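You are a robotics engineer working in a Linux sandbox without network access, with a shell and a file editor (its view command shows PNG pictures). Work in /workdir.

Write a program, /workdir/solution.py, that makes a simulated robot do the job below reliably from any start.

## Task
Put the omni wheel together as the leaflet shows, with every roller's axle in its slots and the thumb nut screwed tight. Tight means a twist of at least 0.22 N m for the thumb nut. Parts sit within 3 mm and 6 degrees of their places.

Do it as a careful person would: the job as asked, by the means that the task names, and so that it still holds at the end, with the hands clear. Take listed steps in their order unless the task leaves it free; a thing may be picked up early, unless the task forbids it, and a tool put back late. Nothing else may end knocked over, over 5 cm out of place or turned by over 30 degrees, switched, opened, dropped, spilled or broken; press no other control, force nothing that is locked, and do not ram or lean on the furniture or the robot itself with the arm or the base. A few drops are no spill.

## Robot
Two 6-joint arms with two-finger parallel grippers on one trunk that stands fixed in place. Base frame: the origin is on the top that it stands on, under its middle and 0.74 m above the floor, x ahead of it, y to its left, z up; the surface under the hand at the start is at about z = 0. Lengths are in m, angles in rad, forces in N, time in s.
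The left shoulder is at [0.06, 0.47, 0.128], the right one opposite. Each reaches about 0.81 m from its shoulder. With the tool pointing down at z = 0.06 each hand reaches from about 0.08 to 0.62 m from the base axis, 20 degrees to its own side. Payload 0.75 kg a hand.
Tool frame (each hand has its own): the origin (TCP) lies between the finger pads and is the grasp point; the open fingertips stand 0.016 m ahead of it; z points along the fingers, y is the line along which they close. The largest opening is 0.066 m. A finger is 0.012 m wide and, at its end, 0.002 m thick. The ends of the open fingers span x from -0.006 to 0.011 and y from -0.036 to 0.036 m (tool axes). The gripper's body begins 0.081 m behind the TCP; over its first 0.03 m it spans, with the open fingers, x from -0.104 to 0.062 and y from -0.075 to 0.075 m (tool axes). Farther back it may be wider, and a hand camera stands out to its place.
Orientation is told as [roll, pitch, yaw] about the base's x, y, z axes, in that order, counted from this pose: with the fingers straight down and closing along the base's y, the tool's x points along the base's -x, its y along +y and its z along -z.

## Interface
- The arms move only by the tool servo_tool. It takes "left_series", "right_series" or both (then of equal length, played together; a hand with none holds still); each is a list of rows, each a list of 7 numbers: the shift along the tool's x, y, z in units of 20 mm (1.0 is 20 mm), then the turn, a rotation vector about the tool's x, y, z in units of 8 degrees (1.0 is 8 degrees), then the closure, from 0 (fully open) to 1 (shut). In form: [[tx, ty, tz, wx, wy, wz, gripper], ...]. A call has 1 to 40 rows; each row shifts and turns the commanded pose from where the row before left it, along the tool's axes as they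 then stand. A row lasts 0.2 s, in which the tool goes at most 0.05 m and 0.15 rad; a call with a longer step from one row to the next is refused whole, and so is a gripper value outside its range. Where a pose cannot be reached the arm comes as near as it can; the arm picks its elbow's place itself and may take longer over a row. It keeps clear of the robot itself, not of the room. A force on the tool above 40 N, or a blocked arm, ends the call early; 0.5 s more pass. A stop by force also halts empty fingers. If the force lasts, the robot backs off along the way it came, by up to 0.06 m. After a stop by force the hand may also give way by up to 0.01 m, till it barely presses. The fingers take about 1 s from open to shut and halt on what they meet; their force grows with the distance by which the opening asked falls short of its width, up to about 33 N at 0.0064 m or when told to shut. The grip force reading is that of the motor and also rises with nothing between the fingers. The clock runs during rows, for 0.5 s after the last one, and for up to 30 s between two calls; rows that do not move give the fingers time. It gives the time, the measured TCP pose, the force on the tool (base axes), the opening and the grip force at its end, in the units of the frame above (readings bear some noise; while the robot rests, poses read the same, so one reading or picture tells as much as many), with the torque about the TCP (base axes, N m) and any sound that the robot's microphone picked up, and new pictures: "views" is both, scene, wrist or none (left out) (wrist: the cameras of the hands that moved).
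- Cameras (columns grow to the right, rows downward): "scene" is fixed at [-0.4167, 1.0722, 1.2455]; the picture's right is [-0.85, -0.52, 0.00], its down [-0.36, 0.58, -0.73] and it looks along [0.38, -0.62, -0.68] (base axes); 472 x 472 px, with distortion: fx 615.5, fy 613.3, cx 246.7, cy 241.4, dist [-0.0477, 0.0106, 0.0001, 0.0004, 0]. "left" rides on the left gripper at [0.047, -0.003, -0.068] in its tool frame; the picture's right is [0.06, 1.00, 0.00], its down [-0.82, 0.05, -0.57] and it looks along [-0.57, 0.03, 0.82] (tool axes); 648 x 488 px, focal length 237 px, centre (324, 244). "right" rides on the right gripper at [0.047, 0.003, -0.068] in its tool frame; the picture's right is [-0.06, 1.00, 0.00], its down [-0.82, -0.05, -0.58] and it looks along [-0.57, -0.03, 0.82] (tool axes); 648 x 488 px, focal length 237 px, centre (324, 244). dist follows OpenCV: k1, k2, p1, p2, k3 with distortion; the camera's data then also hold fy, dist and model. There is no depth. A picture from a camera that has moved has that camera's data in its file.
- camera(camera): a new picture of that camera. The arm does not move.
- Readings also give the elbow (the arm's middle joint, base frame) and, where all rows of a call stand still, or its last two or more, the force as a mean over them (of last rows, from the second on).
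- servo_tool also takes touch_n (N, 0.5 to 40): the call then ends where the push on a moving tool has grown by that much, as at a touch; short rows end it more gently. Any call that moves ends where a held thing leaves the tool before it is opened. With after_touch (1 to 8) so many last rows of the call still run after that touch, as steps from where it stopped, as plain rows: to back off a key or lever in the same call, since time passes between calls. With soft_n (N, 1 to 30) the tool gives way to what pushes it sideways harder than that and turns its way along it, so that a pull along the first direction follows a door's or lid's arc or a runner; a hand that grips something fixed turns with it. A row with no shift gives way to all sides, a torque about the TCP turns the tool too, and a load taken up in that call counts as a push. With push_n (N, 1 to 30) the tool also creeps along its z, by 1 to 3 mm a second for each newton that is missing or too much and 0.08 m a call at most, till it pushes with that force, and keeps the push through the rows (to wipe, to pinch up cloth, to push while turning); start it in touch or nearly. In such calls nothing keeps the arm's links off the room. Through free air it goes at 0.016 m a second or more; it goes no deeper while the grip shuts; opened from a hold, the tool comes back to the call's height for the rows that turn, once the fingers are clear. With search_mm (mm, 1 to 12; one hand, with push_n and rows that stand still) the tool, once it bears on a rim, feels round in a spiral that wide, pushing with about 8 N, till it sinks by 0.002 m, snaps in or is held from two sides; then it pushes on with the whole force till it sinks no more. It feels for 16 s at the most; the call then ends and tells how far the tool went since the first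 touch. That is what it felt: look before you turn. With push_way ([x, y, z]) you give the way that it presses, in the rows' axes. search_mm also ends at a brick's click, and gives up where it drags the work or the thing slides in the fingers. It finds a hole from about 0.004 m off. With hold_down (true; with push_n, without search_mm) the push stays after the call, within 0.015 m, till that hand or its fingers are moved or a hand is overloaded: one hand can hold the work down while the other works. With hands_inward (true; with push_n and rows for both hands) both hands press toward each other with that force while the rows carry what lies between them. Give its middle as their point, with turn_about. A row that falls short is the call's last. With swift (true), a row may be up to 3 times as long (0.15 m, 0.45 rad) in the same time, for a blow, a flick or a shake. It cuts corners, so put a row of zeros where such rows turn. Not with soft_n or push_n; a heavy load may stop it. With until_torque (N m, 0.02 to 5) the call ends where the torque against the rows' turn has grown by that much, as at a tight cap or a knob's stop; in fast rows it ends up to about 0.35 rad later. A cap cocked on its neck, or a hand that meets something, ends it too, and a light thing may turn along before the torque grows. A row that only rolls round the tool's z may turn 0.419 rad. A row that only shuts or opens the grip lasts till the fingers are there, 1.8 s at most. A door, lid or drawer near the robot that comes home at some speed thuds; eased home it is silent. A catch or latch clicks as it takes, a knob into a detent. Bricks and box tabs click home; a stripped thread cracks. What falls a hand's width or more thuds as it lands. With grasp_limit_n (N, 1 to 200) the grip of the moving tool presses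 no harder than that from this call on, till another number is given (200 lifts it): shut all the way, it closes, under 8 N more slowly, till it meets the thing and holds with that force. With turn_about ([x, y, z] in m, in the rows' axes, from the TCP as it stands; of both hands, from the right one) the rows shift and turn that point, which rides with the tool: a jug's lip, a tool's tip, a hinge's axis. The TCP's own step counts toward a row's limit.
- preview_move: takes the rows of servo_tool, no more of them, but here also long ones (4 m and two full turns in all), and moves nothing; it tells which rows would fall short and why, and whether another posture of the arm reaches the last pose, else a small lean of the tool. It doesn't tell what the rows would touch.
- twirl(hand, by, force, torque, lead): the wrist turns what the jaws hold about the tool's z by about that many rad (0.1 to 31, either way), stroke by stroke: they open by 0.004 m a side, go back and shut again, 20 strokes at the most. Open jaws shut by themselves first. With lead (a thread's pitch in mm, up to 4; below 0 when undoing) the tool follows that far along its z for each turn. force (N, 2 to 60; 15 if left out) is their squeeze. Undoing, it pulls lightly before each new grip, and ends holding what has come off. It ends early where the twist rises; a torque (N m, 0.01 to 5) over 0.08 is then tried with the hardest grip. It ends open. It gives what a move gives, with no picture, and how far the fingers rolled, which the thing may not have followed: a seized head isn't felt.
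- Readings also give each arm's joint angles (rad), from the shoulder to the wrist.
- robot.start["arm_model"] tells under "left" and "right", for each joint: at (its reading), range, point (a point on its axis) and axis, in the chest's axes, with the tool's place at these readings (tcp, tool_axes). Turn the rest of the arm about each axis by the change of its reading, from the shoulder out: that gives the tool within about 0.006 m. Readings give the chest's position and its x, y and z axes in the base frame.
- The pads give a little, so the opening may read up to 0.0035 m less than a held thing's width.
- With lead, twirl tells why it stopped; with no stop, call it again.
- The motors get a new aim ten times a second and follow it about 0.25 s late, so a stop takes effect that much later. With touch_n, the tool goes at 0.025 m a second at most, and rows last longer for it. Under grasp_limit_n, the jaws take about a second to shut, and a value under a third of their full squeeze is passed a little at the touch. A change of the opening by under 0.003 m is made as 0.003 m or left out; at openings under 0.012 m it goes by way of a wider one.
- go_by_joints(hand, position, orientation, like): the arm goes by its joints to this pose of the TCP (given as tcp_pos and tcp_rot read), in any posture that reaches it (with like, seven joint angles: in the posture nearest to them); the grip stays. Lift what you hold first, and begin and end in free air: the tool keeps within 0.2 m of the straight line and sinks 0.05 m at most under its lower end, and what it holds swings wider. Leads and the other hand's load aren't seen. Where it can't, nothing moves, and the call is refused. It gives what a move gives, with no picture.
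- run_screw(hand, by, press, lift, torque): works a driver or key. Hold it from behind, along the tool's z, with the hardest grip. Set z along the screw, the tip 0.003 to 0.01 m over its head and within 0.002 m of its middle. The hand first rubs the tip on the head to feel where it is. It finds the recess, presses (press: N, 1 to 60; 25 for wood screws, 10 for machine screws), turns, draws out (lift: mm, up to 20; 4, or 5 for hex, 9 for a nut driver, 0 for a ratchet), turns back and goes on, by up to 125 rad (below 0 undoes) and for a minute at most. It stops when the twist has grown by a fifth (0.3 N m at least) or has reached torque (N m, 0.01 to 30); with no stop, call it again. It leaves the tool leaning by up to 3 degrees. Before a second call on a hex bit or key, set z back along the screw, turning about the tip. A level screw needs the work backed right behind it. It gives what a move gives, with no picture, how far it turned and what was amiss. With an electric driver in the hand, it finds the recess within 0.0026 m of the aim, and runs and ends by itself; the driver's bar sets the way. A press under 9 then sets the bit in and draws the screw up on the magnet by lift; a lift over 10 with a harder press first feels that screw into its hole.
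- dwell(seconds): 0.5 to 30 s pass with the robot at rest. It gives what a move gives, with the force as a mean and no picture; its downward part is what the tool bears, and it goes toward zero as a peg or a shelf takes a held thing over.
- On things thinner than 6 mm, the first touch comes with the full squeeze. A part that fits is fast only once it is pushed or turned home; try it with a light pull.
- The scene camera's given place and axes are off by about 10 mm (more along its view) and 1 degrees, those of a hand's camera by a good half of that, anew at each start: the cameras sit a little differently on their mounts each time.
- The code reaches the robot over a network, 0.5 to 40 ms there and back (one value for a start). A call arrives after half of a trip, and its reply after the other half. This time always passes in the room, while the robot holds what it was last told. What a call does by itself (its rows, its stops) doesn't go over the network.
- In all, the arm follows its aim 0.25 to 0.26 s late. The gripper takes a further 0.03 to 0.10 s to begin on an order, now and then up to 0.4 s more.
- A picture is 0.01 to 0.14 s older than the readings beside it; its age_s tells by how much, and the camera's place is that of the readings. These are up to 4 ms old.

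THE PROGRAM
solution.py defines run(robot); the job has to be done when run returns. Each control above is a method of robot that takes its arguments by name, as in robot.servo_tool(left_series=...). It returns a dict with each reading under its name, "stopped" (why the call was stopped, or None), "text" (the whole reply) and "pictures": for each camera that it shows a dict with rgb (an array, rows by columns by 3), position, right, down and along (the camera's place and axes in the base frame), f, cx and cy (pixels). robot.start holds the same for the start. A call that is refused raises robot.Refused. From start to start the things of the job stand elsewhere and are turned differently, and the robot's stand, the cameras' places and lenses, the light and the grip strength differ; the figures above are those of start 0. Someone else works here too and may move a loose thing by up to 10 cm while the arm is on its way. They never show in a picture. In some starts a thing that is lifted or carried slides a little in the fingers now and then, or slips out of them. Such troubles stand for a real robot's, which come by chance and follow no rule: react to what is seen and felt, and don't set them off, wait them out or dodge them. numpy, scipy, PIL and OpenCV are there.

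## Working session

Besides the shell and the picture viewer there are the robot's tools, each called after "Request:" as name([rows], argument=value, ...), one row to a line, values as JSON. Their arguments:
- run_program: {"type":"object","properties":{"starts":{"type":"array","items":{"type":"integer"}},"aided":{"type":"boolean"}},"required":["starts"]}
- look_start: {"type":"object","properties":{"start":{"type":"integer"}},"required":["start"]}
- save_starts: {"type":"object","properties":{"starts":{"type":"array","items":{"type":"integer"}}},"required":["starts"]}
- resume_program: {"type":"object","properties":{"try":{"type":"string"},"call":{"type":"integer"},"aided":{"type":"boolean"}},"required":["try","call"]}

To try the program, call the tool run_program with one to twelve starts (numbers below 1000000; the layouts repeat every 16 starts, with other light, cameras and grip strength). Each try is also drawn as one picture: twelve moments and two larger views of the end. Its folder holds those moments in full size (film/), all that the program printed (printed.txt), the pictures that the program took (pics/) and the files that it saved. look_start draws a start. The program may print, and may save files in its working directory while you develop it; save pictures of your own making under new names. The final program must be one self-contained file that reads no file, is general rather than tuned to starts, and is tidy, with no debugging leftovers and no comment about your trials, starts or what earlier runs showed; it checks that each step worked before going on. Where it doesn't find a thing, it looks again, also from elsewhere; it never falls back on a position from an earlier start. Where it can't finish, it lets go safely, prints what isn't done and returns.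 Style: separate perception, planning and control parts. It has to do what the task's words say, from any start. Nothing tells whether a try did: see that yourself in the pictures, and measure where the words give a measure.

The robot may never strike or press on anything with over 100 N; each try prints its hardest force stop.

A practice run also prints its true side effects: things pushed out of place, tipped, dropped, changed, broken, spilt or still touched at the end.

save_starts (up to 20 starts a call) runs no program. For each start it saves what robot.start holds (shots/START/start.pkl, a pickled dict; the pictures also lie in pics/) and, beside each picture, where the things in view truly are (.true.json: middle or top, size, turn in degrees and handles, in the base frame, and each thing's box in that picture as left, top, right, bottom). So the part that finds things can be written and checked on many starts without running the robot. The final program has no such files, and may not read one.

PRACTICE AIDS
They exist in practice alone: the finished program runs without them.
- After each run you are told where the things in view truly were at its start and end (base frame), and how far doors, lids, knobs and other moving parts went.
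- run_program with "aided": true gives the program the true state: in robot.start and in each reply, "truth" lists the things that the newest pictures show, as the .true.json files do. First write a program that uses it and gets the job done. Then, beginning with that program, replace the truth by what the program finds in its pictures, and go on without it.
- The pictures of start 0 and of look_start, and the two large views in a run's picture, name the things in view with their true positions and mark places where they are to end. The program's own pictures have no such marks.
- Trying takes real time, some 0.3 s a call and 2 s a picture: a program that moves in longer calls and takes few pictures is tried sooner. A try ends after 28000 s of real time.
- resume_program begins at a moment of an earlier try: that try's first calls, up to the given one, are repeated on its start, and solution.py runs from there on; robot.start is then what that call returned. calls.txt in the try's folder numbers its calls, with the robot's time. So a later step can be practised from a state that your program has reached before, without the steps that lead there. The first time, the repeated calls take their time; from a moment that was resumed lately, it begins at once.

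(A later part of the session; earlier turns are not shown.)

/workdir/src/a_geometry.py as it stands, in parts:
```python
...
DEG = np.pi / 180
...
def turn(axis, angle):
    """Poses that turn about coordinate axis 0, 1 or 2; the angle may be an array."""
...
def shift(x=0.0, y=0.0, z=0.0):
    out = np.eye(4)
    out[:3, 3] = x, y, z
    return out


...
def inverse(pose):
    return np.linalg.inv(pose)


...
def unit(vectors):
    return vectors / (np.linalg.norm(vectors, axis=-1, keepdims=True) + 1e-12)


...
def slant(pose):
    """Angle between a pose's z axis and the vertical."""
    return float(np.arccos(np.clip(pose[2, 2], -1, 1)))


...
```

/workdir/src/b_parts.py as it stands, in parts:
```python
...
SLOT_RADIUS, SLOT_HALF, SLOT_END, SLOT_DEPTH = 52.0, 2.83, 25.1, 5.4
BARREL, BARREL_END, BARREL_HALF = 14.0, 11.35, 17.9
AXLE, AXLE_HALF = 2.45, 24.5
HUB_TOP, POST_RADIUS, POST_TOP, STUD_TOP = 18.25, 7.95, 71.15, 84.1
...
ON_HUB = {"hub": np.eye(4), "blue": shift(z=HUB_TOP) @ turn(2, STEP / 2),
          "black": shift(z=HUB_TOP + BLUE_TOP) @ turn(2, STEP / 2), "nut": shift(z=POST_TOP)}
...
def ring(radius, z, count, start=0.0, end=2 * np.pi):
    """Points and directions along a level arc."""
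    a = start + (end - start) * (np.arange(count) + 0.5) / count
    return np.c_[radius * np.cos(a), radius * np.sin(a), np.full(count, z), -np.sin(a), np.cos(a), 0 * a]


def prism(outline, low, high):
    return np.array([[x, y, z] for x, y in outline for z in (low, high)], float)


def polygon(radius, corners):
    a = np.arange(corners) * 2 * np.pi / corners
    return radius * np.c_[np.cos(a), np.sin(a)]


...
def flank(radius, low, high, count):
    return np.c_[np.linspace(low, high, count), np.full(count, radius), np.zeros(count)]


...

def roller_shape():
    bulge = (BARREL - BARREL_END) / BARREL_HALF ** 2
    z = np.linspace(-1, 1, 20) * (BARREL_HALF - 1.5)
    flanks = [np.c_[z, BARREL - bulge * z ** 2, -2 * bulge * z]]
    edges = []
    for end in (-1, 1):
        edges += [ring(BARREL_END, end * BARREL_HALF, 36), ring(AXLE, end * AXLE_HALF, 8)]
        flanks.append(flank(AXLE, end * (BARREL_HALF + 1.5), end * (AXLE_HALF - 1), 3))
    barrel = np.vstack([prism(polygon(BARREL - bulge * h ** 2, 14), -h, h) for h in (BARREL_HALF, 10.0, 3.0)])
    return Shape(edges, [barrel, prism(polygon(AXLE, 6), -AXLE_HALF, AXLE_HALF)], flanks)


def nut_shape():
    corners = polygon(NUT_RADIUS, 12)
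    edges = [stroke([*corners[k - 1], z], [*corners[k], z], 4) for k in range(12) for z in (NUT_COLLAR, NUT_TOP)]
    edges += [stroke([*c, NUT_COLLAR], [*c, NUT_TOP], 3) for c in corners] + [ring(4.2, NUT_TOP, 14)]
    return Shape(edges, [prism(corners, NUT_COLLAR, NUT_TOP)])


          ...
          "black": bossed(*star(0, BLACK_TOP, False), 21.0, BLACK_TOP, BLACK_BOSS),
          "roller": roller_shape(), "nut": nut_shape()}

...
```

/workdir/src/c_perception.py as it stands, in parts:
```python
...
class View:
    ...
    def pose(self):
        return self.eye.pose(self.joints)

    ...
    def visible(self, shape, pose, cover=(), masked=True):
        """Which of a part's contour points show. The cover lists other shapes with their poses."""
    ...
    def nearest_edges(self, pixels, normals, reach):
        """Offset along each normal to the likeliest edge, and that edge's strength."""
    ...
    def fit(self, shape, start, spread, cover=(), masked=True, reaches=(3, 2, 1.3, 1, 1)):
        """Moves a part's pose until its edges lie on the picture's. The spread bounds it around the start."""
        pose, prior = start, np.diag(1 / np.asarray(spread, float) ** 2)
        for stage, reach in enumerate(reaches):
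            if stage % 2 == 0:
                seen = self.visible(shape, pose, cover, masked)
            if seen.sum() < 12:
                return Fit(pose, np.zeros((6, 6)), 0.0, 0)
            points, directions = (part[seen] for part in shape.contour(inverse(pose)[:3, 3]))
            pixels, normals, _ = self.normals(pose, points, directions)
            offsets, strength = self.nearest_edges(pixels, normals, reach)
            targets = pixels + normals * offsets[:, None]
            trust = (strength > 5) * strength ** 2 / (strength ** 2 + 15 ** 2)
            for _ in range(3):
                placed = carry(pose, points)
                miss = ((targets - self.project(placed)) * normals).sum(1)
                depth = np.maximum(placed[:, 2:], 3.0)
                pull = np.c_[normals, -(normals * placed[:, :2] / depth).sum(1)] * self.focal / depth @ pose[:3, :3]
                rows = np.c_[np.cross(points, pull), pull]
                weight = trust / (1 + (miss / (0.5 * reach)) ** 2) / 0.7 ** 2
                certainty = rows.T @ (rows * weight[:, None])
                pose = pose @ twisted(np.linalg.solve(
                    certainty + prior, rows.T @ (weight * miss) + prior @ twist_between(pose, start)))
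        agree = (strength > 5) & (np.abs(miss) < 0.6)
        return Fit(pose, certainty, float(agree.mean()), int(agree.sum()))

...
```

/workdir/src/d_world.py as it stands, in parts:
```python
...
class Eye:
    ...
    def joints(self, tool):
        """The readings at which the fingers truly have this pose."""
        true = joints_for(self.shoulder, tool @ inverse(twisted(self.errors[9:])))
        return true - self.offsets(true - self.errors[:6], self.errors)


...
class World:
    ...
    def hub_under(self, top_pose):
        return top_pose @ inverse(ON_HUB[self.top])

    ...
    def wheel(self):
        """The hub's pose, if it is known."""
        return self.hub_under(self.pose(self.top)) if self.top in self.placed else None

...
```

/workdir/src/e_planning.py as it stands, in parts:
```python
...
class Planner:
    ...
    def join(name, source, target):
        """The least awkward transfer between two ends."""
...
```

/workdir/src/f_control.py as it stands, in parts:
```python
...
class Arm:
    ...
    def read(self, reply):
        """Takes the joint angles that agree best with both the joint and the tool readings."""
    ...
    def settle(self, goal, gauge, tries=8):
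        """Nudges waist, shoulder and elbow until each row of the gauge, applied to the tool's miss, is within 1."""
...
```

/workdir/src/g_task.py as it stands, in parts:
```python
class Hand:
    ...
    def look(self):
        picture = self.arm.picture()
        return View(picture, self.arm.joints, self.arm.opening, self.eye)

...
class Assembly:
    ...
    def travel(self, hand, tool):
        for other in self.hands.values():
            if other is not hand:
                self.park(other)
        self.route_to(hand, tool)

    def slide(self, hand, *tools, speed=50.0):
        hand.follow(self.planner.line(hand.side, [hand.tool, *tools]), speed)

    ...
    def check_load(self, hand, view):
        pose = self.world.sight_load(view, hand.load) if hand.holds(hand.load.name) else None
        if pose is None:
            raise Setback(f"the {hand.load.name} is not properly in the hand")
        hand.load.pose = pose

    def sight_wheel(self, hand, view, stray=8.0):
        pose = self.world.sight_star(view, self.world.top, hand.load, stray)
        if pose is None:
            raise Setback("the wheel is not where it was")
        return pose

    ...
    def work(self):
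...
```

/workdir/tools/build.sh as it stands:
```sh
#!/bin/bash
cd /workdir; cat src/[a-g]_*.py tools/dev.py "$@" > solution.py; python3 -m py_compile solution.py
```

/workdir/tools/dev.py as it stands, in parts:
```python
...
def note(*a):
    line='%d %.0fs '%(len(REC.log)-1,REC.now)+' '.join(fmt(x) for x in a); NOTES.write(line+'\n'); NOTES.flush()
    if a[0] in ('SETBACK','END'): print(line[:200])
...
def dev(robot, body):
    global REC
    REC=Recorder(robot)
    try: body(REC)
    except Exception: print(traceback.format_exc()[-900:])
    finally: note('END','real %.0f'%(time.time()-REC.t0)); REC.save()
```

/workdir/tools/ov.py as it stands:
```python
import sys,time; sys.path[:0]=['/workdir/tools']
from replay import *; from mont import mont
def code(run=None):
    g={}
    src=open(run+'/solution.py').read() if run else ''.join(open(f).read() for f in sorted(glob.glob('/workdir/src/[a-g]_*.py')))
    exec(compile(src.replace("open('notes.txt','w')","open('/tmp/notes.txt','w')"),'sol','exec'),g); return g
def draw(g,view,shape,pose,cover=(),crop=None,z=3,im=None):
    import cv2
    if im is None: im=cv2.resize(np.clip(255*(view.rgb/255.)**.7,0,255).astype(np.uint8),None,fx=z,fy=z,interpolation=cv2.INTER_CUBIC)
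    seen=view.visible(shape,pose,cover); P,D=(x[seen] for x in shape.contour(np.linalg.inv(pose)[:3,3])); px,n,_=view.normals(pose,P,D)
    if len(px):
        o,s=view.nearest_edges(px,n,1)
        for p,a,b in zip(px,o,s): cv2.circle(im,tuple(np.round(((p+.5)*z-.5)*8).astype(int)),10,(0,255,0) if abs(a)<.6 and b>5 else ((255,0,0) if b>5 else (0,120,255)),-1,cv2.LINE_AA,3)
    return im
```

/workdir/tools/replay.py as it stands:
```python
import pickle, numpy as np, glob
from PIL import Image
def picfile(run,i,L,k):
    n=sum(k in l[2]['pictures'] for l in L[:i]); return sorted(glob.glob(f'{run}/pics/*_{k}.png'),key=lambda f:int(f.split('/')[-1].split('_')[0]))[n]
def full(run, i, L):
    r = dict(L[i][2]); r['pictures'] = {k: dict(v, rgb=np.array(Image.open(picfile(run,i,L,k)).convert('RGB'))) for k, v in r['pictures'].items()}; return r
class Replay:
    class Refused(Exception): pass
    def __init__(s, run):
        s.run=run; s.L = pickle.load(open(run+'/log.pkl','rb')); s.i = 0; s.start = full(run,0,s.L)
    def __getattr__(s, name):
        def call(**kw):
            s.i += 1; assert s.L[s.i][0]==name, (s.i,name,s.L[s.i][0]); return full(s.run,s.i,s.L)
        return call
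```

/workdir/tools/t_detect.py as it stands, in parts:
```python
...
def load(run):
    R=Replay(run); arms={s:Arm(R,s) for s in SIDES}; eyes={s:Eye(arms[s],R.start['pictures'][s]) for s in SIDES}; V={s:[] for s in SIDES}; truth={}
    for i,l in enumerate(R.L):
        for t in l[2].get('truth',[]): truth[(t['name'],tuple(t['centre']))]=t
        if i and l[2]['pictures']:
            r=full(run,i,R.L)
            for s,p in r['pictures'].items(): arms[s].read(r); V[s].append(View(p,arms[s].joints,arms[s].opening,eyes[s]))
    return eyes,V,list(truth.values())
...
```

View /workdir/view/a.png

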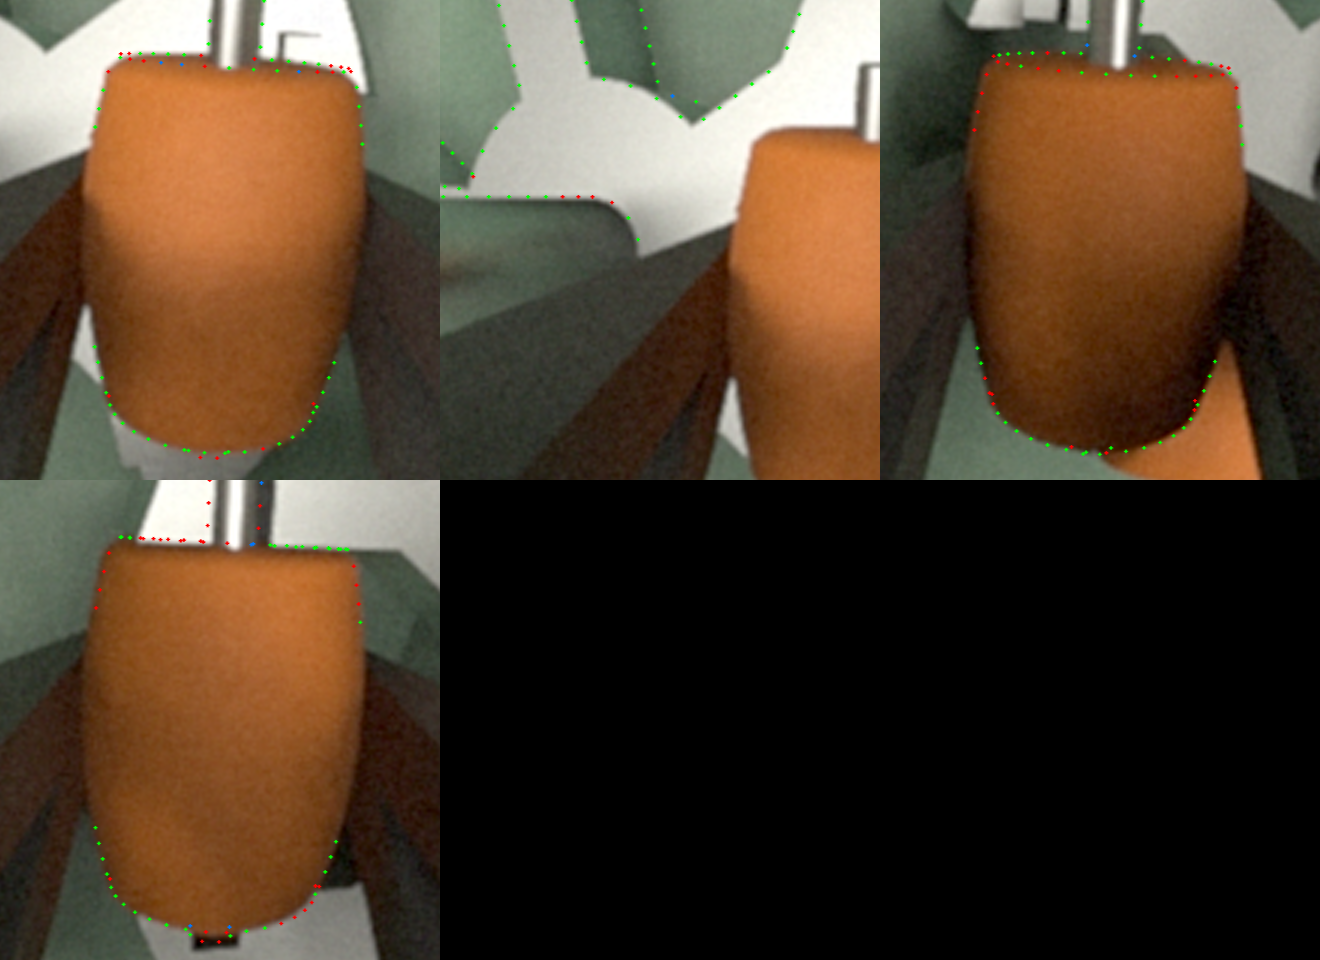

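```bash
cd /workdir; python3 - <<'E'
p='src/b_parts.py'; s=open(p).read()
a=s.index('def roller_shape'); b=s.index('def nut_shape')
s=s[:a]+'''class RollerShape(Shape):
    """A barrel with rounded rims on an axle."""

    def __init__(self):
        bulge = (BARREL - BARREL_END) / BARREL_HALF ** 2
        z = np.linspace(-1, 1, 20) * (BARREL_HALF - FILLET)
        flanks = [np.c_[z, BARREL - bulge * z ** 2, -2 * bulge * z]]
        flanks += [flank(AXLE, end * (BARREL_HALF + 1.5), end * (AXLE_HALF - 1.5), 3) for end in (-1, 1)]
        barrel = np.vstack([prism(polygon(BARREL - bulge * h ** 2 - 0.5 * (h > 15), 14), -h, h)
                            for h in (BARREL_HALF - 0.4, 10.0, 3.0)])
        super().__init__([ring(AXLE, end * AXLE_HALF, 6) for end in (-1, 1)],
                         [barrel, prism(polygon(AXLE, 6), -AXLE_HALF, AXLE_HALF)], flanks)
        self.rims = np.vstack([ring(BARREL_END - 0.75 * FILLET, end * (BARREL_HALF - FILLET), 36) for end in (-1, 1)])

    def contour(self, eye):
        points, directions = super().contour(eye)
        centres, tangents = self.rims[:, :3], self.rims[:, 3:]
        normals = unit(np.cross(tangents, centres - eye))
        normals *= np.sign(normals[:, 2:] * centres[:, 2:])
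        outline = ((normals * unit(centres * [1, 1, 0])).sum(1) > -0.1) & (np.abs(normals[:, 2]) > 0.3)
        return np.vstack([points, centres + FILLET * normals]), np.vstack([directions, tangents * outline[:, None]])


'''+s[b:]
s=s.replace('"roller": roller_shape()','"roller": RollerShape()')
s=s.replace("BARREL, BARREL_END, BARREL_HALF = 14.0, 11.35, 17.9","BARREL, BARREL_END, BARREL_HALF, FILLET = 14.0, 11.4, 18.0, 1.2")
open(p,'w').write(s)
p='src/c_perception.py'; s=open(p).read()
s=s.replace("agree = (strength > 5) & (np.abs(miss) < 0.6)","agree = (strength > 5) & (np.abs(miss) < np.maximum(0.6, 0.25 * self.focal / depth[:, 0]))")
open(p,'w').write(s)
E
cat > tools/o.py <<'E'
from ov import *
from scipy.optimize import minimize
run='/workdir/runs/014_start3'; g=code(run); fits=[]; F=g['View'].fit
def fit(s,shape,start,spread,cover=(),**k):
    r=F(s,shape,start,spread,cover,**k); fits.append((R.i,s,shape,r,cover)); return r
g['View'].fit=fit; R=Replay(run); g['Recorder'].save=lambda s:0; g['run'](R)
n=code(); np.set_printoptions(precision=2,suppress=True)
D=[]
for i,v,sh,r,c in fits:
    if sh is g['SHAPES']['roller'] and r.pose[2,3]<150 and r.support>.45:
        w=n['View']({'rgb':v.rgb,'f':v.focal,'cx':v.centre[0]+.5,'cy':v.centre[1]+.5},v.joints,v.opening,v.eye); D.append((i,w,r,c))
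def cost(p,show=False):
    n['BARREL_END'],n['BARREL_HALF'],n['FILLET'],n['AXLE'],n['AXLE_HALF']=p; sh=n['RollerShape'](); t=0
    for i,v,r,c in D:
        f=v.fit(sh,r.pose,[.1,.1,.01,5,5,5],c); seen=v.visible(sh,f.pose,c); P,Q=(x[seen] for x in sh.contour(np.linalg.inv(f.pose)[:3,3])); px,nn,_=v.normals(f.pose,P,Q); o,s=v.nearest_edges(px,nn,1)
        t+=np.log1p((o[s>5]/.4)**2).mean()
        if show: print(i,'%.2f>%.2f'%(r.support,f.support),f.count,(v.eye.mount@f.pose)[:3,3],f.pose[2,3]-r.pose[2,3])
    return t/len(D)
r=minimize(cost,[11.4,18,1.2,2.45,24.5],method='Nelder-Mead',options=dict(maxfev=150,initial_simplex=np.array([11.4,18,1.2,2.45,24.5])+np.vstack([np.zeros(5),np.diag([.2,.2,.4,.1,.3])]))); print(r.x,r.fun,cost([11.4,18,1.2,2.45,24.5])); cost(r.x,True)
E
cd tools; python3 o.py 2>&1 | tail -18
```

```text
  File "sol", line 1754, in advance
SystemError: enough

81 172s END real 20
[11.57 17.97  1.93  2.37 24.54] 0.4991275475645792 0.6732430862709402
18 0.72>0.82 84 [-1.79 -0.92 39.58] -0.30978669904303047
23 0.67>1.00 56 [ 1.94 -0.04  6.67] -0.05300253629664553
28 0.64>1.00 56 [ 1.96 -0.07  6.67] -0.1250103790439283
32 0.60>0.89 51 [ 2.26 -0.1   6.41] -0.01906850255016934
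34 0.67>0.75 52 [ 3.21 -0.55  5.53] -0.549665798450647
38 0.89>0.91 59 [ 2.67  0.31 46.8 ] 0.0326897659363965
40 0.66>0.72 74 [-0.53 -2.3  39.96] -0.5769217118358227
46 0.56>0.91 53 [ 2.2  -0.24  6.73] -0.3286191200646442
62 0.65>0.98 57 [ 2.09 -0.16  6.73] -0.293261022219383
69 0.63>0.95 55 [ 2.11 -0.19  6.69] -0.3902618561720317
75 0.65>0.95 55 [ 2.15 -0.17  6.69] -0.27066747057800455
77 0.51>0.64 46 [ 1.88 -0.12  7.07] -0.07557674257017766
81 0.85>0.96 66 [ 2.45  0.33 45.36] -0.08549468935997595
```

```bash
cd /workdir; sed -i 's/= 14.0, 11.4, 18.0, 1.2/= 14.0, 11.55, 18.0, 1.95/; s/^AXLE, AXLE_HALF = 2.45, 24.5/AXLE, AXLE_HALF = 2.4, 24.5/' src/b_parts.py
cat > tools/p_nut.py <<'E'
MOST_SETBACKS=4
def brief(r,side):
    L=r['text'].split('\n'); keep=[l for l in L if not l.startswith(('left_','right_','chest','time_s'))]
    return 'F',np.array(r[side+'_ft_force']),'T',r[side+'_ft_torque'],'roll',r[side+'_joint angles'][6],'w',r[side+'_gripper_width'],r['stopped'],' '.join(keep)[:420]
def tr(r): return [(t['name'][:5],t['centre'][2],t['yaw'],t['tilt']) for t in r.get('truth',[]) if t['name'] in('thumb nut','wheel hub')]
def screw_nut(self,hand,target):
    world,arm=self.world,hand.arm; wheel=world.wheel; manner=inverse(wheel)@target; lift=STUD_TOP-POST_TOP
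    tool=lambda up,spin=0: shift(z=up)@wheel@manner@turn(2,spin)@inverse(hand.load.pose)
    off=lambda: (inverse(wheel@ON_HUB['nut'])@hand.held)[:3,3]
    roll=hand.eye.joints(tool(0))[5]; manner=manner@turn(2,roll+2.5)
    self.travel(hand,tool(lift+8)); note('roll',arm.joints[5])
    v=hand.look(); self.check_load(hand,v); wheel=world.hub_under(self.sight_wheel(hand,v)); note('nut in hand',hand.load.pose[:3,3],slant(hand.held)/DEG)
    self.slide(hand,tool(lift+2),speed=10); hand.settle(tool(lift+2),wheel,(.5,.5,1)); note('over',off())
    self.slide(hand,tool(lift-4),speed=8); note('down',off(),*brief(arm.reply,hand.side))
    hand.look(); note(tr(arm.reply))
    S=hand.side+'_series'
    for k in range(3):
        arm.read(self.robot.servo_tool(**{S:[[0,0,0,0,0,1.0,1.0]]*11},push_n=4,views='wrist')); note('turn',off(),tr(arm.reply),*brief(arm.reply,hand.side))
    for k in range(7):
        arm.read(self.robot.twirl(hand=hand.side,by=12.0,lead=1.25,force=15,torque=0.3)); r=arm.reply; note('twirl',off(),*brief(r,hand.side))
        arm.read(self.robot.servo_tool(**{S:[[0]*6+[max(0,1-arm.opening/66)]]},views='wrist')); note(tr(arm.reply))
        if k>1 and off()[2]<1: break
    raise SystemError('done')
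Assembly.screw_nut=screw_nut
def run(robot):
    def body(robot):
        job=Assembly(robot); x=[t['centre'][0] for t in robot.start['truth'] if t['name']=='wheel hub'][0]
        if abs(x-.271)<.002 or abs(x-.317)<.002:
            job.world.due=lambda: next((n for n in ON_HUB if n not in job.world.stack),None)
        job.work()
    dev(robot,body)
E
tools/build.sh tools/p_nut.py
```

```text
(no output)
```

Request:
run_program(starts=[3,0,15,12], aided=true)

```text
start 3: the program ran to its end; ended at 286 s after 86 calls; force stops 0; side effects: omni cover is still touched; omni nut is still touched; picture: runs/015_start3/film.png
truly, at the start (base frame, m): wheel hub middle [0.271, 0.03, 0.042], turned 69.0 degrees; blue hub plate middle [0.337, 0.447, 0.021], turned 51.0 degrees; black hub plate middle [0.141, -0.314, 0.012], turned -110.0 degrees; roller middle [0.149, 0.243, 0.021], turned 0.0 degrees; roller middle [0.207, 0.243, 0.021], turned 0.0 degrees; roller middle [0.265, 0.243, 0.021], turned 0.0 degrees; roller middle [0.324, 0.242, 0.021], turned 180.0 degrees; roller middle [0.382, 0.242, 0.021], turned 180.0 degrees; roller middle [0.123, -0.156, 0.021], turned 10.0 degrees; roller middle [0.18, -0.146, 0.021], turned 10.0 degrees; roller middle [0.237, -0.136, 0.021], turned 10.0 degrees; roller middle [0.295, -0.125, 0.021], turned -170.0 degrees; roller middle [0.352, -0.115, 0.021], turned -170.0 degrees; thumb nut middle [0.294, -0.347, 0.007], turned -62.0 degrees; roller holder middle [0.238, -0.135, 0.011], turned -80.0 degrees; wheel leaflet middle [0.564, -0.045, 0.133], turned -90.0 degrees
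truly, at the end (base frame, m): wheel hub middle [0.27, 0.031, 0.042], turned 68.0 degrees; blue hub plate middle [0.27, 0.033, 0.039], turned -4.0 degrees; black hub plate middle [0.27, 0.034, 0.06], turned -110.0 degrees; roller middle [0.149, 0.243, 0.021], turned 0.0 degrees; roller middle [0.207, 0.243, 0.021], turned 0.0 degrees; roller middle [0.265, 0.243, 0.021], turned 0.0 degrees; roller middle [0.324, 0.242, 0.021], turned 180.0 degrees; roller middle [0.382, 0.242, 0.021], turned 180.0 degrees; roller middle [0.123, -0.156, 0.021], turned 10.0 degrees; roller middle [0.18, -0.146, 0.021], turned 10.0 degrees; roller middle [0.237, -0.136, 0.021], turned 10.0 degrees; roller middle [0.295, -0.125, 0.021], turned -170.0 degrees; roller middle [0.352, -0.115, 0.021], turned -170.0 degrees; thumb nut middle [0.27, 0.033, 0.086], turned -67.0 degrees; roller holder middle [0.238, -0.135, 0.011], turned -80.0 degrees; roller holder middle [0.265, 0.243, 0.011], turned -90.0 degrees
Traceback (most recent call last):
  File "solution.py", line 1756, in dev
    try: body(REC)
         ~~~~^^^^^
  File "solution.py", line 1788, in body
    job.work()
    ~~~~~~~~^^
  File "solution.py", line 1713, in work
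    self.advance()
    ~~~~~~~~~~~~^^
  File "solution.py", line 1688, in advance
    return self.deliver(hand, way.target) if onto_wheel else self.put_down(hand, way.target)
           ~~~~~~~~~~~~^^^^^^^^^^^^^^^^^^
  File "solution.py", line 1671, in deliver
    self.screw_nut(hand, target)
    ~~~~~~~~~~~~~~^^^^^^^^^^^^^^
  File "solution.py", line 1781, in screw_nut
    raise SystemError('done')
SystemError: done

86 286s END real 461

start 0: the program ran to its end; ended at 291 s after 96 calls; force stops 0; side effects: none; picture: runs/015_start0/film.png
truly, at the start (base frame, m): wheel hub middle [0.317, -0.014, 0.042], turned -173.0 degrees; blue hub plate middle [0.287, 0.349, 0.021], turned 148.0 degrees; black hub plate middle [0.08, -0.213, 0.012], turned -62.0 degrees; roller middle [0.214, 0.187, 0.021], turned 4.0 degrees; roller middle [0.272, 0.191, 0.021], turned 4.0 degrees; roller middle [0.329, 0.194, 0.021], turned 4.0 degrees; roller middle [0.388, 0.198, 0.021], turned -176.0 degrees; roller middle [0.446, 0.201, 0.021], turned -176.0 degrees; roller middle [0.215, -0.169, 0.021], turned 2.0 degrees; roller middle [0.273, -0.167, 0.021], turned 2.0 degrees; roller middle [0.331, -0.164, 0.021], turned 2.0 degrees; roller middle [0.39, -0.162, 0.021], turned -178.0 degrees; roller middle [0.448, -0.16, 0.021], turned -178.0 degrees; thumb nut middle [0.32, -0.253, 0.007], turned -168.0 degrees; roller holder middle [0.33, 0.194, 0.011], turned -86.0 degrees; roller holder middle [0.331, -0.164, 0.011], turned -88.0 degrees
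truly, at the end (base frame, m): wheel hub middle [0.318, -0.011, 0.042], turned -176.0 degrees; blue hub plate middle [0.317, -0.012, 0.039], turned 40.0 degrees; black hub plate middle [0.317, -0.01, 0.06], turned -82.0 degrees; roller middle [0.214, 0.187, 0.021], turned 4.0 degrees; roller middle [0.329, 0.194, 0.021], turned 4.0 degrees; roller middle [0.388, 0.198, 0.021], turned -176.0 degrees; roller middle [0.446, 0.201, 0.021], turned -176.0 degrees; roller middle [0.215, -0.169, 0.021], turned 2.0 degrees; roller middle [0.273, -0.167, 0.021], turned 2.0 degrees; roller middle [0.331, -0.164, 0.021], turned 2.0 degrees; roller middle [0.39, -0.162, 0.021], turned -178.0 degrees; roller middle [0.448, -0.16, 0.021], turned -178.0 degrees; thumb nut middle [0.317, -0.011, 0.086], turned 13.0 degrees; roller holder middle [0.331, -0.164, 0.011], turned -88.0 degrees; roller holder middle [0.33, 0.194, 0.011], turned -86.0 degrees; wheel leaflet middle [0.609, -0.02, 0.133], turned -90.0 degrees
Traceback (most recent call last):
  File "solution.py", line 1756, in dev
    try: body(REC)
         ~~~~^^^^^
  File "solution.py", line 1788, in body
    job.work()
    ~~~~~~~~^^
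  File "solution.py", line 1713, in work
    self.advance()
    ~~~~~~~~~~~~^^
  File "solution.py", line 1688, in advance
    return self.deliver(hand, way.target) if onto_wheel else self.put_down(hand, way.target)
           ~~~~~~~~~~~~^^^^^^^^^^^^^^^^^^
  File "solution.py", line 1671, in deliver
    self.screw_nut(hand, target)
    ~~~~~~~~~~~~~~^^^^^^^^^^^^^^
  File "solution.py", line 1781, in screw_nut
    raise SystemError('done')
SystemError: done

96 291s END real 422

start 15: the program ran to its end; ended at 793 s after 406 calls; force stops 0; side effects: none; picture: runs/015_start15/film.png
truly, at the start (base frame, m): wheel hub middle [0.34, -0.027, 0.042], turned -104.0 degrees; blue hub plate middle [0.252, 0.342, 0.021], turned 9.0 degrees; black hub plate middle [0.15, -0.295, 0.012], turned 87.0 degrees; roller middle [0.146, 0.146, 0.021], turned -5.0 degrees; roller middle [0.204, 0.141, 0.021], turned -5.0 degrees; roller middle [0.261, 0.136, 0.021], turned -5.0 degrees; roller middle [0.32, 0.131, 0.021], turned 175.0 degrees; roller middle [0.378, 0.126, 0.021], turned 175.0 degrees; roller middle [0.204, -0.161, 0.021], turned 1.0 degrees; roller middle [0.262, -0.16, 0.021], turned 1.0 degrees; roller middle [0.32, -0.159, 0.021], turned 1.0 degrees; roller middle [0.379, -0.158, 0.021], turned -179.0 degrees; roller middle [0.437, -0.157, 0.021], turned -179.0 degrees; thumb nut middle [0.201, -0.042, 0.007], turned 20.0 degrees; roller holder middle [0.262, 0.136, 0.011], turned -95.0 degrees; roller holder middle [0.32, -0.159, 0.011], turned -89.0 degrees
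truly, at the end (base frame, m): wheel hub middle [0.338, -0.021, 0.042], turned -107.0 degrees; blue hub plate middle [0.338, -0.022, 0.039], turned -108.0 degrees; black hub plate middle [0.337, -0.024, 0.06], turned 72.0 degrees; roller middle [0.354, 0.027, 0.045], turned 73.0 degrees; roller middle [0.286, -0.023, 0.015], turned 1.0 degrees; roller middle [0.296, 0.008, 0.045], turned -36.0 degrees; roller middle [0.379, 0.009, 0.015], turned -143.0 degrees; roller middle [0.321, 0.027, 0.015], turned -71.0 degrees; roller middle [0.323, -0.072, 0.015], turned 73.0 degrees; roller middle [0.354, -0.072, 0.045], turned 109.0 degrees; roller middle [0.296, -0.053, 0.045], turned 36.0 degrees; roller middle [0.39, -0.022, 0.045], turned 180.0 degrees; thumb nut middle [0.369, -0.023, 0.069], turned -96.0 degrees; roller holder middle [0.318, -0.159, 0.011], turned -89.0 degrees; roller holder middle [0.262, 0.136, 0.011], turned -95.0 degrees; wheel leaflet middle [0.602, 0.029, 0.133], turned -90.0 degrees
95 191s SETBACK the roller is not where it was
309 587s SETBACK the roller is not where it was
Traceback (most recent call last):
  File "solution.py", line 1756, in dev
    try: body(REC)
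         ~~~~^^^^^
  File "solution.py", line 1788, in body
    job.work()
    ~~~~~~~~^^
  File "solution.py", line 1713, in work
    self.advance()
    ~~~~~~~~~~~~^^
  File "solution.py", line 1688, in advance
    return self.deliver(hand, way.target) if onto_wheel else self.put_down(hand, way.target)
           ~~~~~~~~~~~~^^^^^^^^^^^^^^^^^^
  File "solution.py", line 1671, in deliver
    self.screw_nut(hand, target)
    ~~~~~~~~~~~~~~^^^^^^^^^^^^^^
  File "solution.py", line 1781, in screw_nut
    raise SystemError('done')
SystemError: done

406 794s END real 1249

start 12: the program ran to its end; ended at 28 s after 16 calls; force stops 0; side effects: none; picture: runs/015_start12/film.png
truly, at the start (base frame, m): wheel hub middle [0.191, -0.004, 0.042], turned 116.0 degrees; blue hub plate middle [0.454, 0.311, 0.021], turned 7.0 degrees; black hub plate middle [0.151, -0.301, 0.012], turned 91.0 degrees; roller middle [0.132, 0.163, 0.021], turned -7.0 degrees; roller middle [0.189, 0.156, 0.021], turned -7.0 degrees; roller middle [0.247, 0.149, 0.021], turned -7.0 degrees; roller middle [0.305, 0.143, 0.021], turned 173.0 degrees; roller middle [0.363, 0.136, 0.021], turned 173.0 degrees; roller middle [0.219, -0.164, 0.021], turned 4.0 degrees; roller middle [0.277, -0.16, 0.021], turned 4.0 degrees; roller middle [0.335, -0.156, 0.021], turned 4.0 degrees; roller middle [0.394, -0.152, 0.021], turned -176.0 degrees; roller middle [0.451, -0.148, 0.021], turned -176.0 degrees; thumb nut middle [0.431, -0.066, 0.007], turned 34.0 degrees; roller holder middle [0.247, 0.149, 0.011], turned -97.0 degrees; roller holder middle [0.335, -0.156, 0.011], turned -86.0 degrees
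truly, at the end (base frame, m): wheel hub middle [0.191, -0.004, 0.042], turned 116.0 degrees; blue hub plate middle [0.454, 0.311, 0.021], turned 7.0 degrees; black hub plate middle [0.151, -0.301, 0.012], turned 91.0 degrees; roller middle [0.132, 0.163, 0.021], turned -7.0 degrees; roller middle [0.189, 0.156, 0.021], turned -7.0 degrees; roller middle [0.247, 0.149, 0.021], turned -7.0 degrees; roller middle [0.305, 0.143, 0.021], turned 173.0 degrees; roller middle [0.363, 0.136, 0.021], turned 173.0 degrees; roller middle [0.219, -0.164, 0.021], turned 4.0 degrees; roller middle [0.277, -0.16, 0.021], turned 4.0 degrees; roller middle [0.335, -0.156, 0.021], turned 4.0 degrees; roller middle [0.394, -0.152, 0.021], turned -176.0 degrees; roller middle [0.451, -0.148, 0.021], turned -176.0 degrees; thumb nut middle [0.431, -0.066, 0.007], turned 34.0 degrees; roller holder middle [0.335, -0.156, 0.011], turned -86.0 degrees; roller holder middle [0.247, 0.149, 0.011], turned -97.0 degrees
  ~~~~~~~~~~~~^^^^^^
  File "solution.py", line 1134, in fitting
    return self.join(name, self.ends(name, self.world.pose(name)), self.ends(name, self.wheel @ ON_HUB[name], True))
                           ~~~~~~~~~^^^^^^^^^^^^^^^^^^^^^^^^^^^^^
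  File "solution.py", line 1118, in ends
    return {side: self.options(side, name, pose, fitted) for side in SIDES}
                  ~~~~~~~~~~~~^^^^^^^^^^^^^^^^^^^^^^^^^^
  File "solution.py", line 1110, in options
    poses, dislike = like_poses(name, pose, fitted)
                     ~~~~~~~~~~^^^^^^^^^^^^^^^^^^^^
  File "solution.py", line 1034, in like_poses
    return pose @ turn(2, np.arange(count) * 2 * np.pi / count), np.zeros(count)
           ~~~~~^~~~~~~~~~~~~~~~~~~~~~~~~~~~~~~~~~~~~~~~~~~~~~~
ValueError: matmul: Input operand 0 does not have enough dimensions (has 0, gufunc core with signature (n?,k),(k,m?)->(n?,m?) requires 1)

16 28s END real 40
```

```bash
cd /workdir; f(){ grep -v -E "^[0-9]+ [0-9]+s (star|roller|load) |nut  " $1/notes.txt; }; f runs/015_start3 | cut -c1-520; echo; f runs/015_start0 | grep -E "plate|mounted|over|down" | cut -c1-100
```

```text
16 28s next blue left 0.43 True
19 52s pick blue [ 0.  -0.1  0.2]deg [-0.  -0.   0.8]
26 69s plate0 69.85 [0.  0.2 0.1]deg [-1.   0.8 70. ]
26 69s plate 69.85 [0.  0.2 0.1]deg [-1.   0.8 70. ]
27 72s plate0 54.90 [-0.5 -0.2  0.1]deg [ 0.8 -1.2 51.8]
29 74s plate 54.90 [-0.1  0.1  0.1]deg [-0.5  0.5 54.3]
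30 79s plate0 13.50 [-0.3 -0.1 -0.4]deg [ 0.1  0.1 11.2]
35 84s plate 13.50 [-0.3 -0.1 -0.3]deg [-0.3 -0.1 12.4]
36 87s plate0 -0.50 [-0.1 -0.   0.1]deg [-0.7  0.7  0.1]
36 87s plate -0.50 [-0.1 -0.   0.1]deg [-0.7  0.7  0.1]
37 88s plate end [0.  0.2 0.1]deg [-0.8  0.7  0.1]
41 94s mounted [-0.1 -0.1 -0. ]deg [-0.2 -1.1 -0. ]
41 94s next black right 0.72 True
46 112s pick black [-0.  -0.   0.1]deg [-0.2 -0.3  0.3]
53 128s plate0 40.30 [-0.3  0.1  0. ]deg [ 0.  -0.7 38.6]
53 128s plate 40.30 [-0.3  0.1  0. ]deg [ 0.  -0.7 38.6]
54 132s plate0 14.05 [-0.6 -0.   0. ]deg [-0.6 -0.5  6.7]
57 135s plate 14.05 [0.2 0.3 0.1]deg [-0.5  0.4 15.3]
58 137s plate0 13.50 [-0.2 -0.   0.1]deg [ 0.5 -0.2 12.8]
58 137s plate 13.50 [-0.2 -0.   0.1]deg [ 0.5 -0.2 12.8]
59 140s plate0 -0.50 [0.  0.2 0.1]deg [-0.3  0.3 -0.1]
59 140s plate -0.50 [0.  0.2 0.1]deg [-0.3  0.3 -0.1]
60 141s plate end [-0.1 -0.1  0.2]deg [-0.2  0.2  0.1]
64 148s mounted [-0.1  0.1  0.2]deg [0.2 0.7 0. ]
64 148s next nut right 0.54 True
67 157s pick nut [0.1 0.  0. ]deg [ 0.  -0.4  0.4]
71 174s roll -2.50
72 175s nut in hand [ 0.1  0.1 19.1] 0.91
75 180s over [ 0.3  0.4 14.8]
76 183s down [-0.3  0.   7.7] F [ 4.8 10.5 -1.2] T [-0.07, 0.07, 0.04] roll -2.51 w 0.03 None right joints allow a turn about the tool's z of: [5.411, -0.524]
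77 183s [('wheel', 0.044, 69.0, 0), ('thumb', 0.088, -136.0, 0)]
78 186s turn [-0.7  0.5  7.4] [('wheel', 0.042, 68.0, 0), ('thumb', 0.086, 137.0, 0)] F [ 8.4 16.2  9.5] T [-0.3, -0.12, 0.07] roll -0.98 w 0.03 None right joints allow a turn about the tool's z of: [4.014, -2.094]
79 189s turn [-1.1  0.9  6.8] [('wheel', 0.042, 68.0, 0), ('thumb', 0.086, 49.0, 0)] F [ 8.5 16.8 11.8] T [-0.54, 0.19, 0.08] roll 0.56 w 0.03 None right joints allow a turn about the tool's z of: [2.443, -3.491]
80 192s turn [-0.9  2.   6.4] [('wheel', 0.042, 68.0, 0), ('thumb', 0.086, -39.0, 0)] F [-3.8 -7.8 -0.3] T [0.16, -0.39, 0.08] roll 2.09 w 0.03 None right joints allow a turn about the tool's z of: [0.873, -5.061]
81 218s twirl [-0.6  1.8  6.7] F [3.2 5.4 2.6] T [-0.37, 0.05, 0.08] roll 3.06 w 0.03 the arm has no room for the strokes fingers rolled: 0.576 strokes: 4 stopped: the arm has no room for the strokes
82 220s [('wheel', 0.042, 67.0, 0), ('thumb', 0.086, -70.0, 0)]
83 269s twirl [-1.2  2.2 -2.4] F [-3.1 -5.4  0.6] T [0.21, -0.24, 0.01] roll 3.06 w 0.03 the arm has no room for the strokes fingers rolled: 0.052 strokes: 3 stopped: the arm has no room for the strokes
84 271s [('wheel', 0.042, 68.0, 0), ('thumb', 0.086, -69.0, 0)]
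85 285s twirl [-0.5  0.8 -3.5] F [-0.9 -4.9 -2.9] T [0.11, -0.19, -0.1] roll 3.06 w 0.03 the grip shut on nothing fingers rolled: 0.0 strokes: 0 stopped: the grip shut on nothing
86 286s [('wheel', 0.042, 68.0, 0), ('thumb', 0.086, -67.0, 0)]
86 286s END real 461

27 70s plate0 69.85 [-0.2 -0.2 -0.3]deg [ 0.8 -0.9 68. ]
27 70s plate 69.85 [-0.2 -0.2 -0.3]deg [ 0.8 -0.9 68. ]
28 73s plate0 54.90 [-0.3 -0.4  0.1]deg [ 1.1 -0.9 51.1]
32 77s plate 54.90 [ 0.1 -0.   0.1]deg [-0.5  0.4 54.2]
33 82s plate0 13.50 [-0.1 -0.2 -0.2]deg [ 1.  -0.6  9.5]
37 85s plate 13.50 [ 0.  -0.  -0.2]deg [ 0.3 -0.2 12.3]
38 88s plate0 -0.50 [ 0.1  0.  -0.1]deg [ 0.5 -0.2 -0.3]
38 88s plate -0.50 [ 0.1  0.  -0.1]deg [ 0.5 -0.2 -0.3]
39 89s plate end [ 0.2 -0.1 -0.2]deg [ 0.5 -0.2 -0.4]
43 95s mounted [ 0.1  0.1 -0.2]deg [ 0.2  0.6 -0. ]
55 130s plate0 40.30 [-0.1 -0.1  0.1]deg [-0.3 -0.1 38.5]
55 130s plate 40.30 [-0.1 -0.1  0.1]deg [-0.3 -0.1 38.5]
56 134s plate0 14.05 [-0.3 -0.4  0.1]deg [ 0.6 -0.6 10.8]
57 134s plate 14.05 [-0.3 -0.2  0. ]deg [ 0.4  0.  12.1]
58 137s plate0 13.50 [-0.1 -0.1  0. ]deg [ 0.2  0.6 11.9]
59 138s plate 13.50 [0. 0. 0.]deg [-0.3  1.3 12.8]
60 141s plate0 -0.50 [-0.2 -0.2  0.1]deg [-0.5  0.2 -0.1]
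60 141s plate -0.50 [-0.2 -0.2  0.1]deg [-0.5  0.2 -0.1]
61 141s plate end [-0.1  0.1  0.1]deg [-0.6  0.3  0.1]
65 148s mounted [ 0.1 -0.   0.1]deg [0.7 0.1 0. ]
77 177s over [-0.6 -0.4 14.3]
78 180s down [ 0.2 -0.2  9.5] F [ 0.2  2.7 -1.1] T [-0.13, 0.05, -0.03] roll -2.51 w 0.03 None right
```

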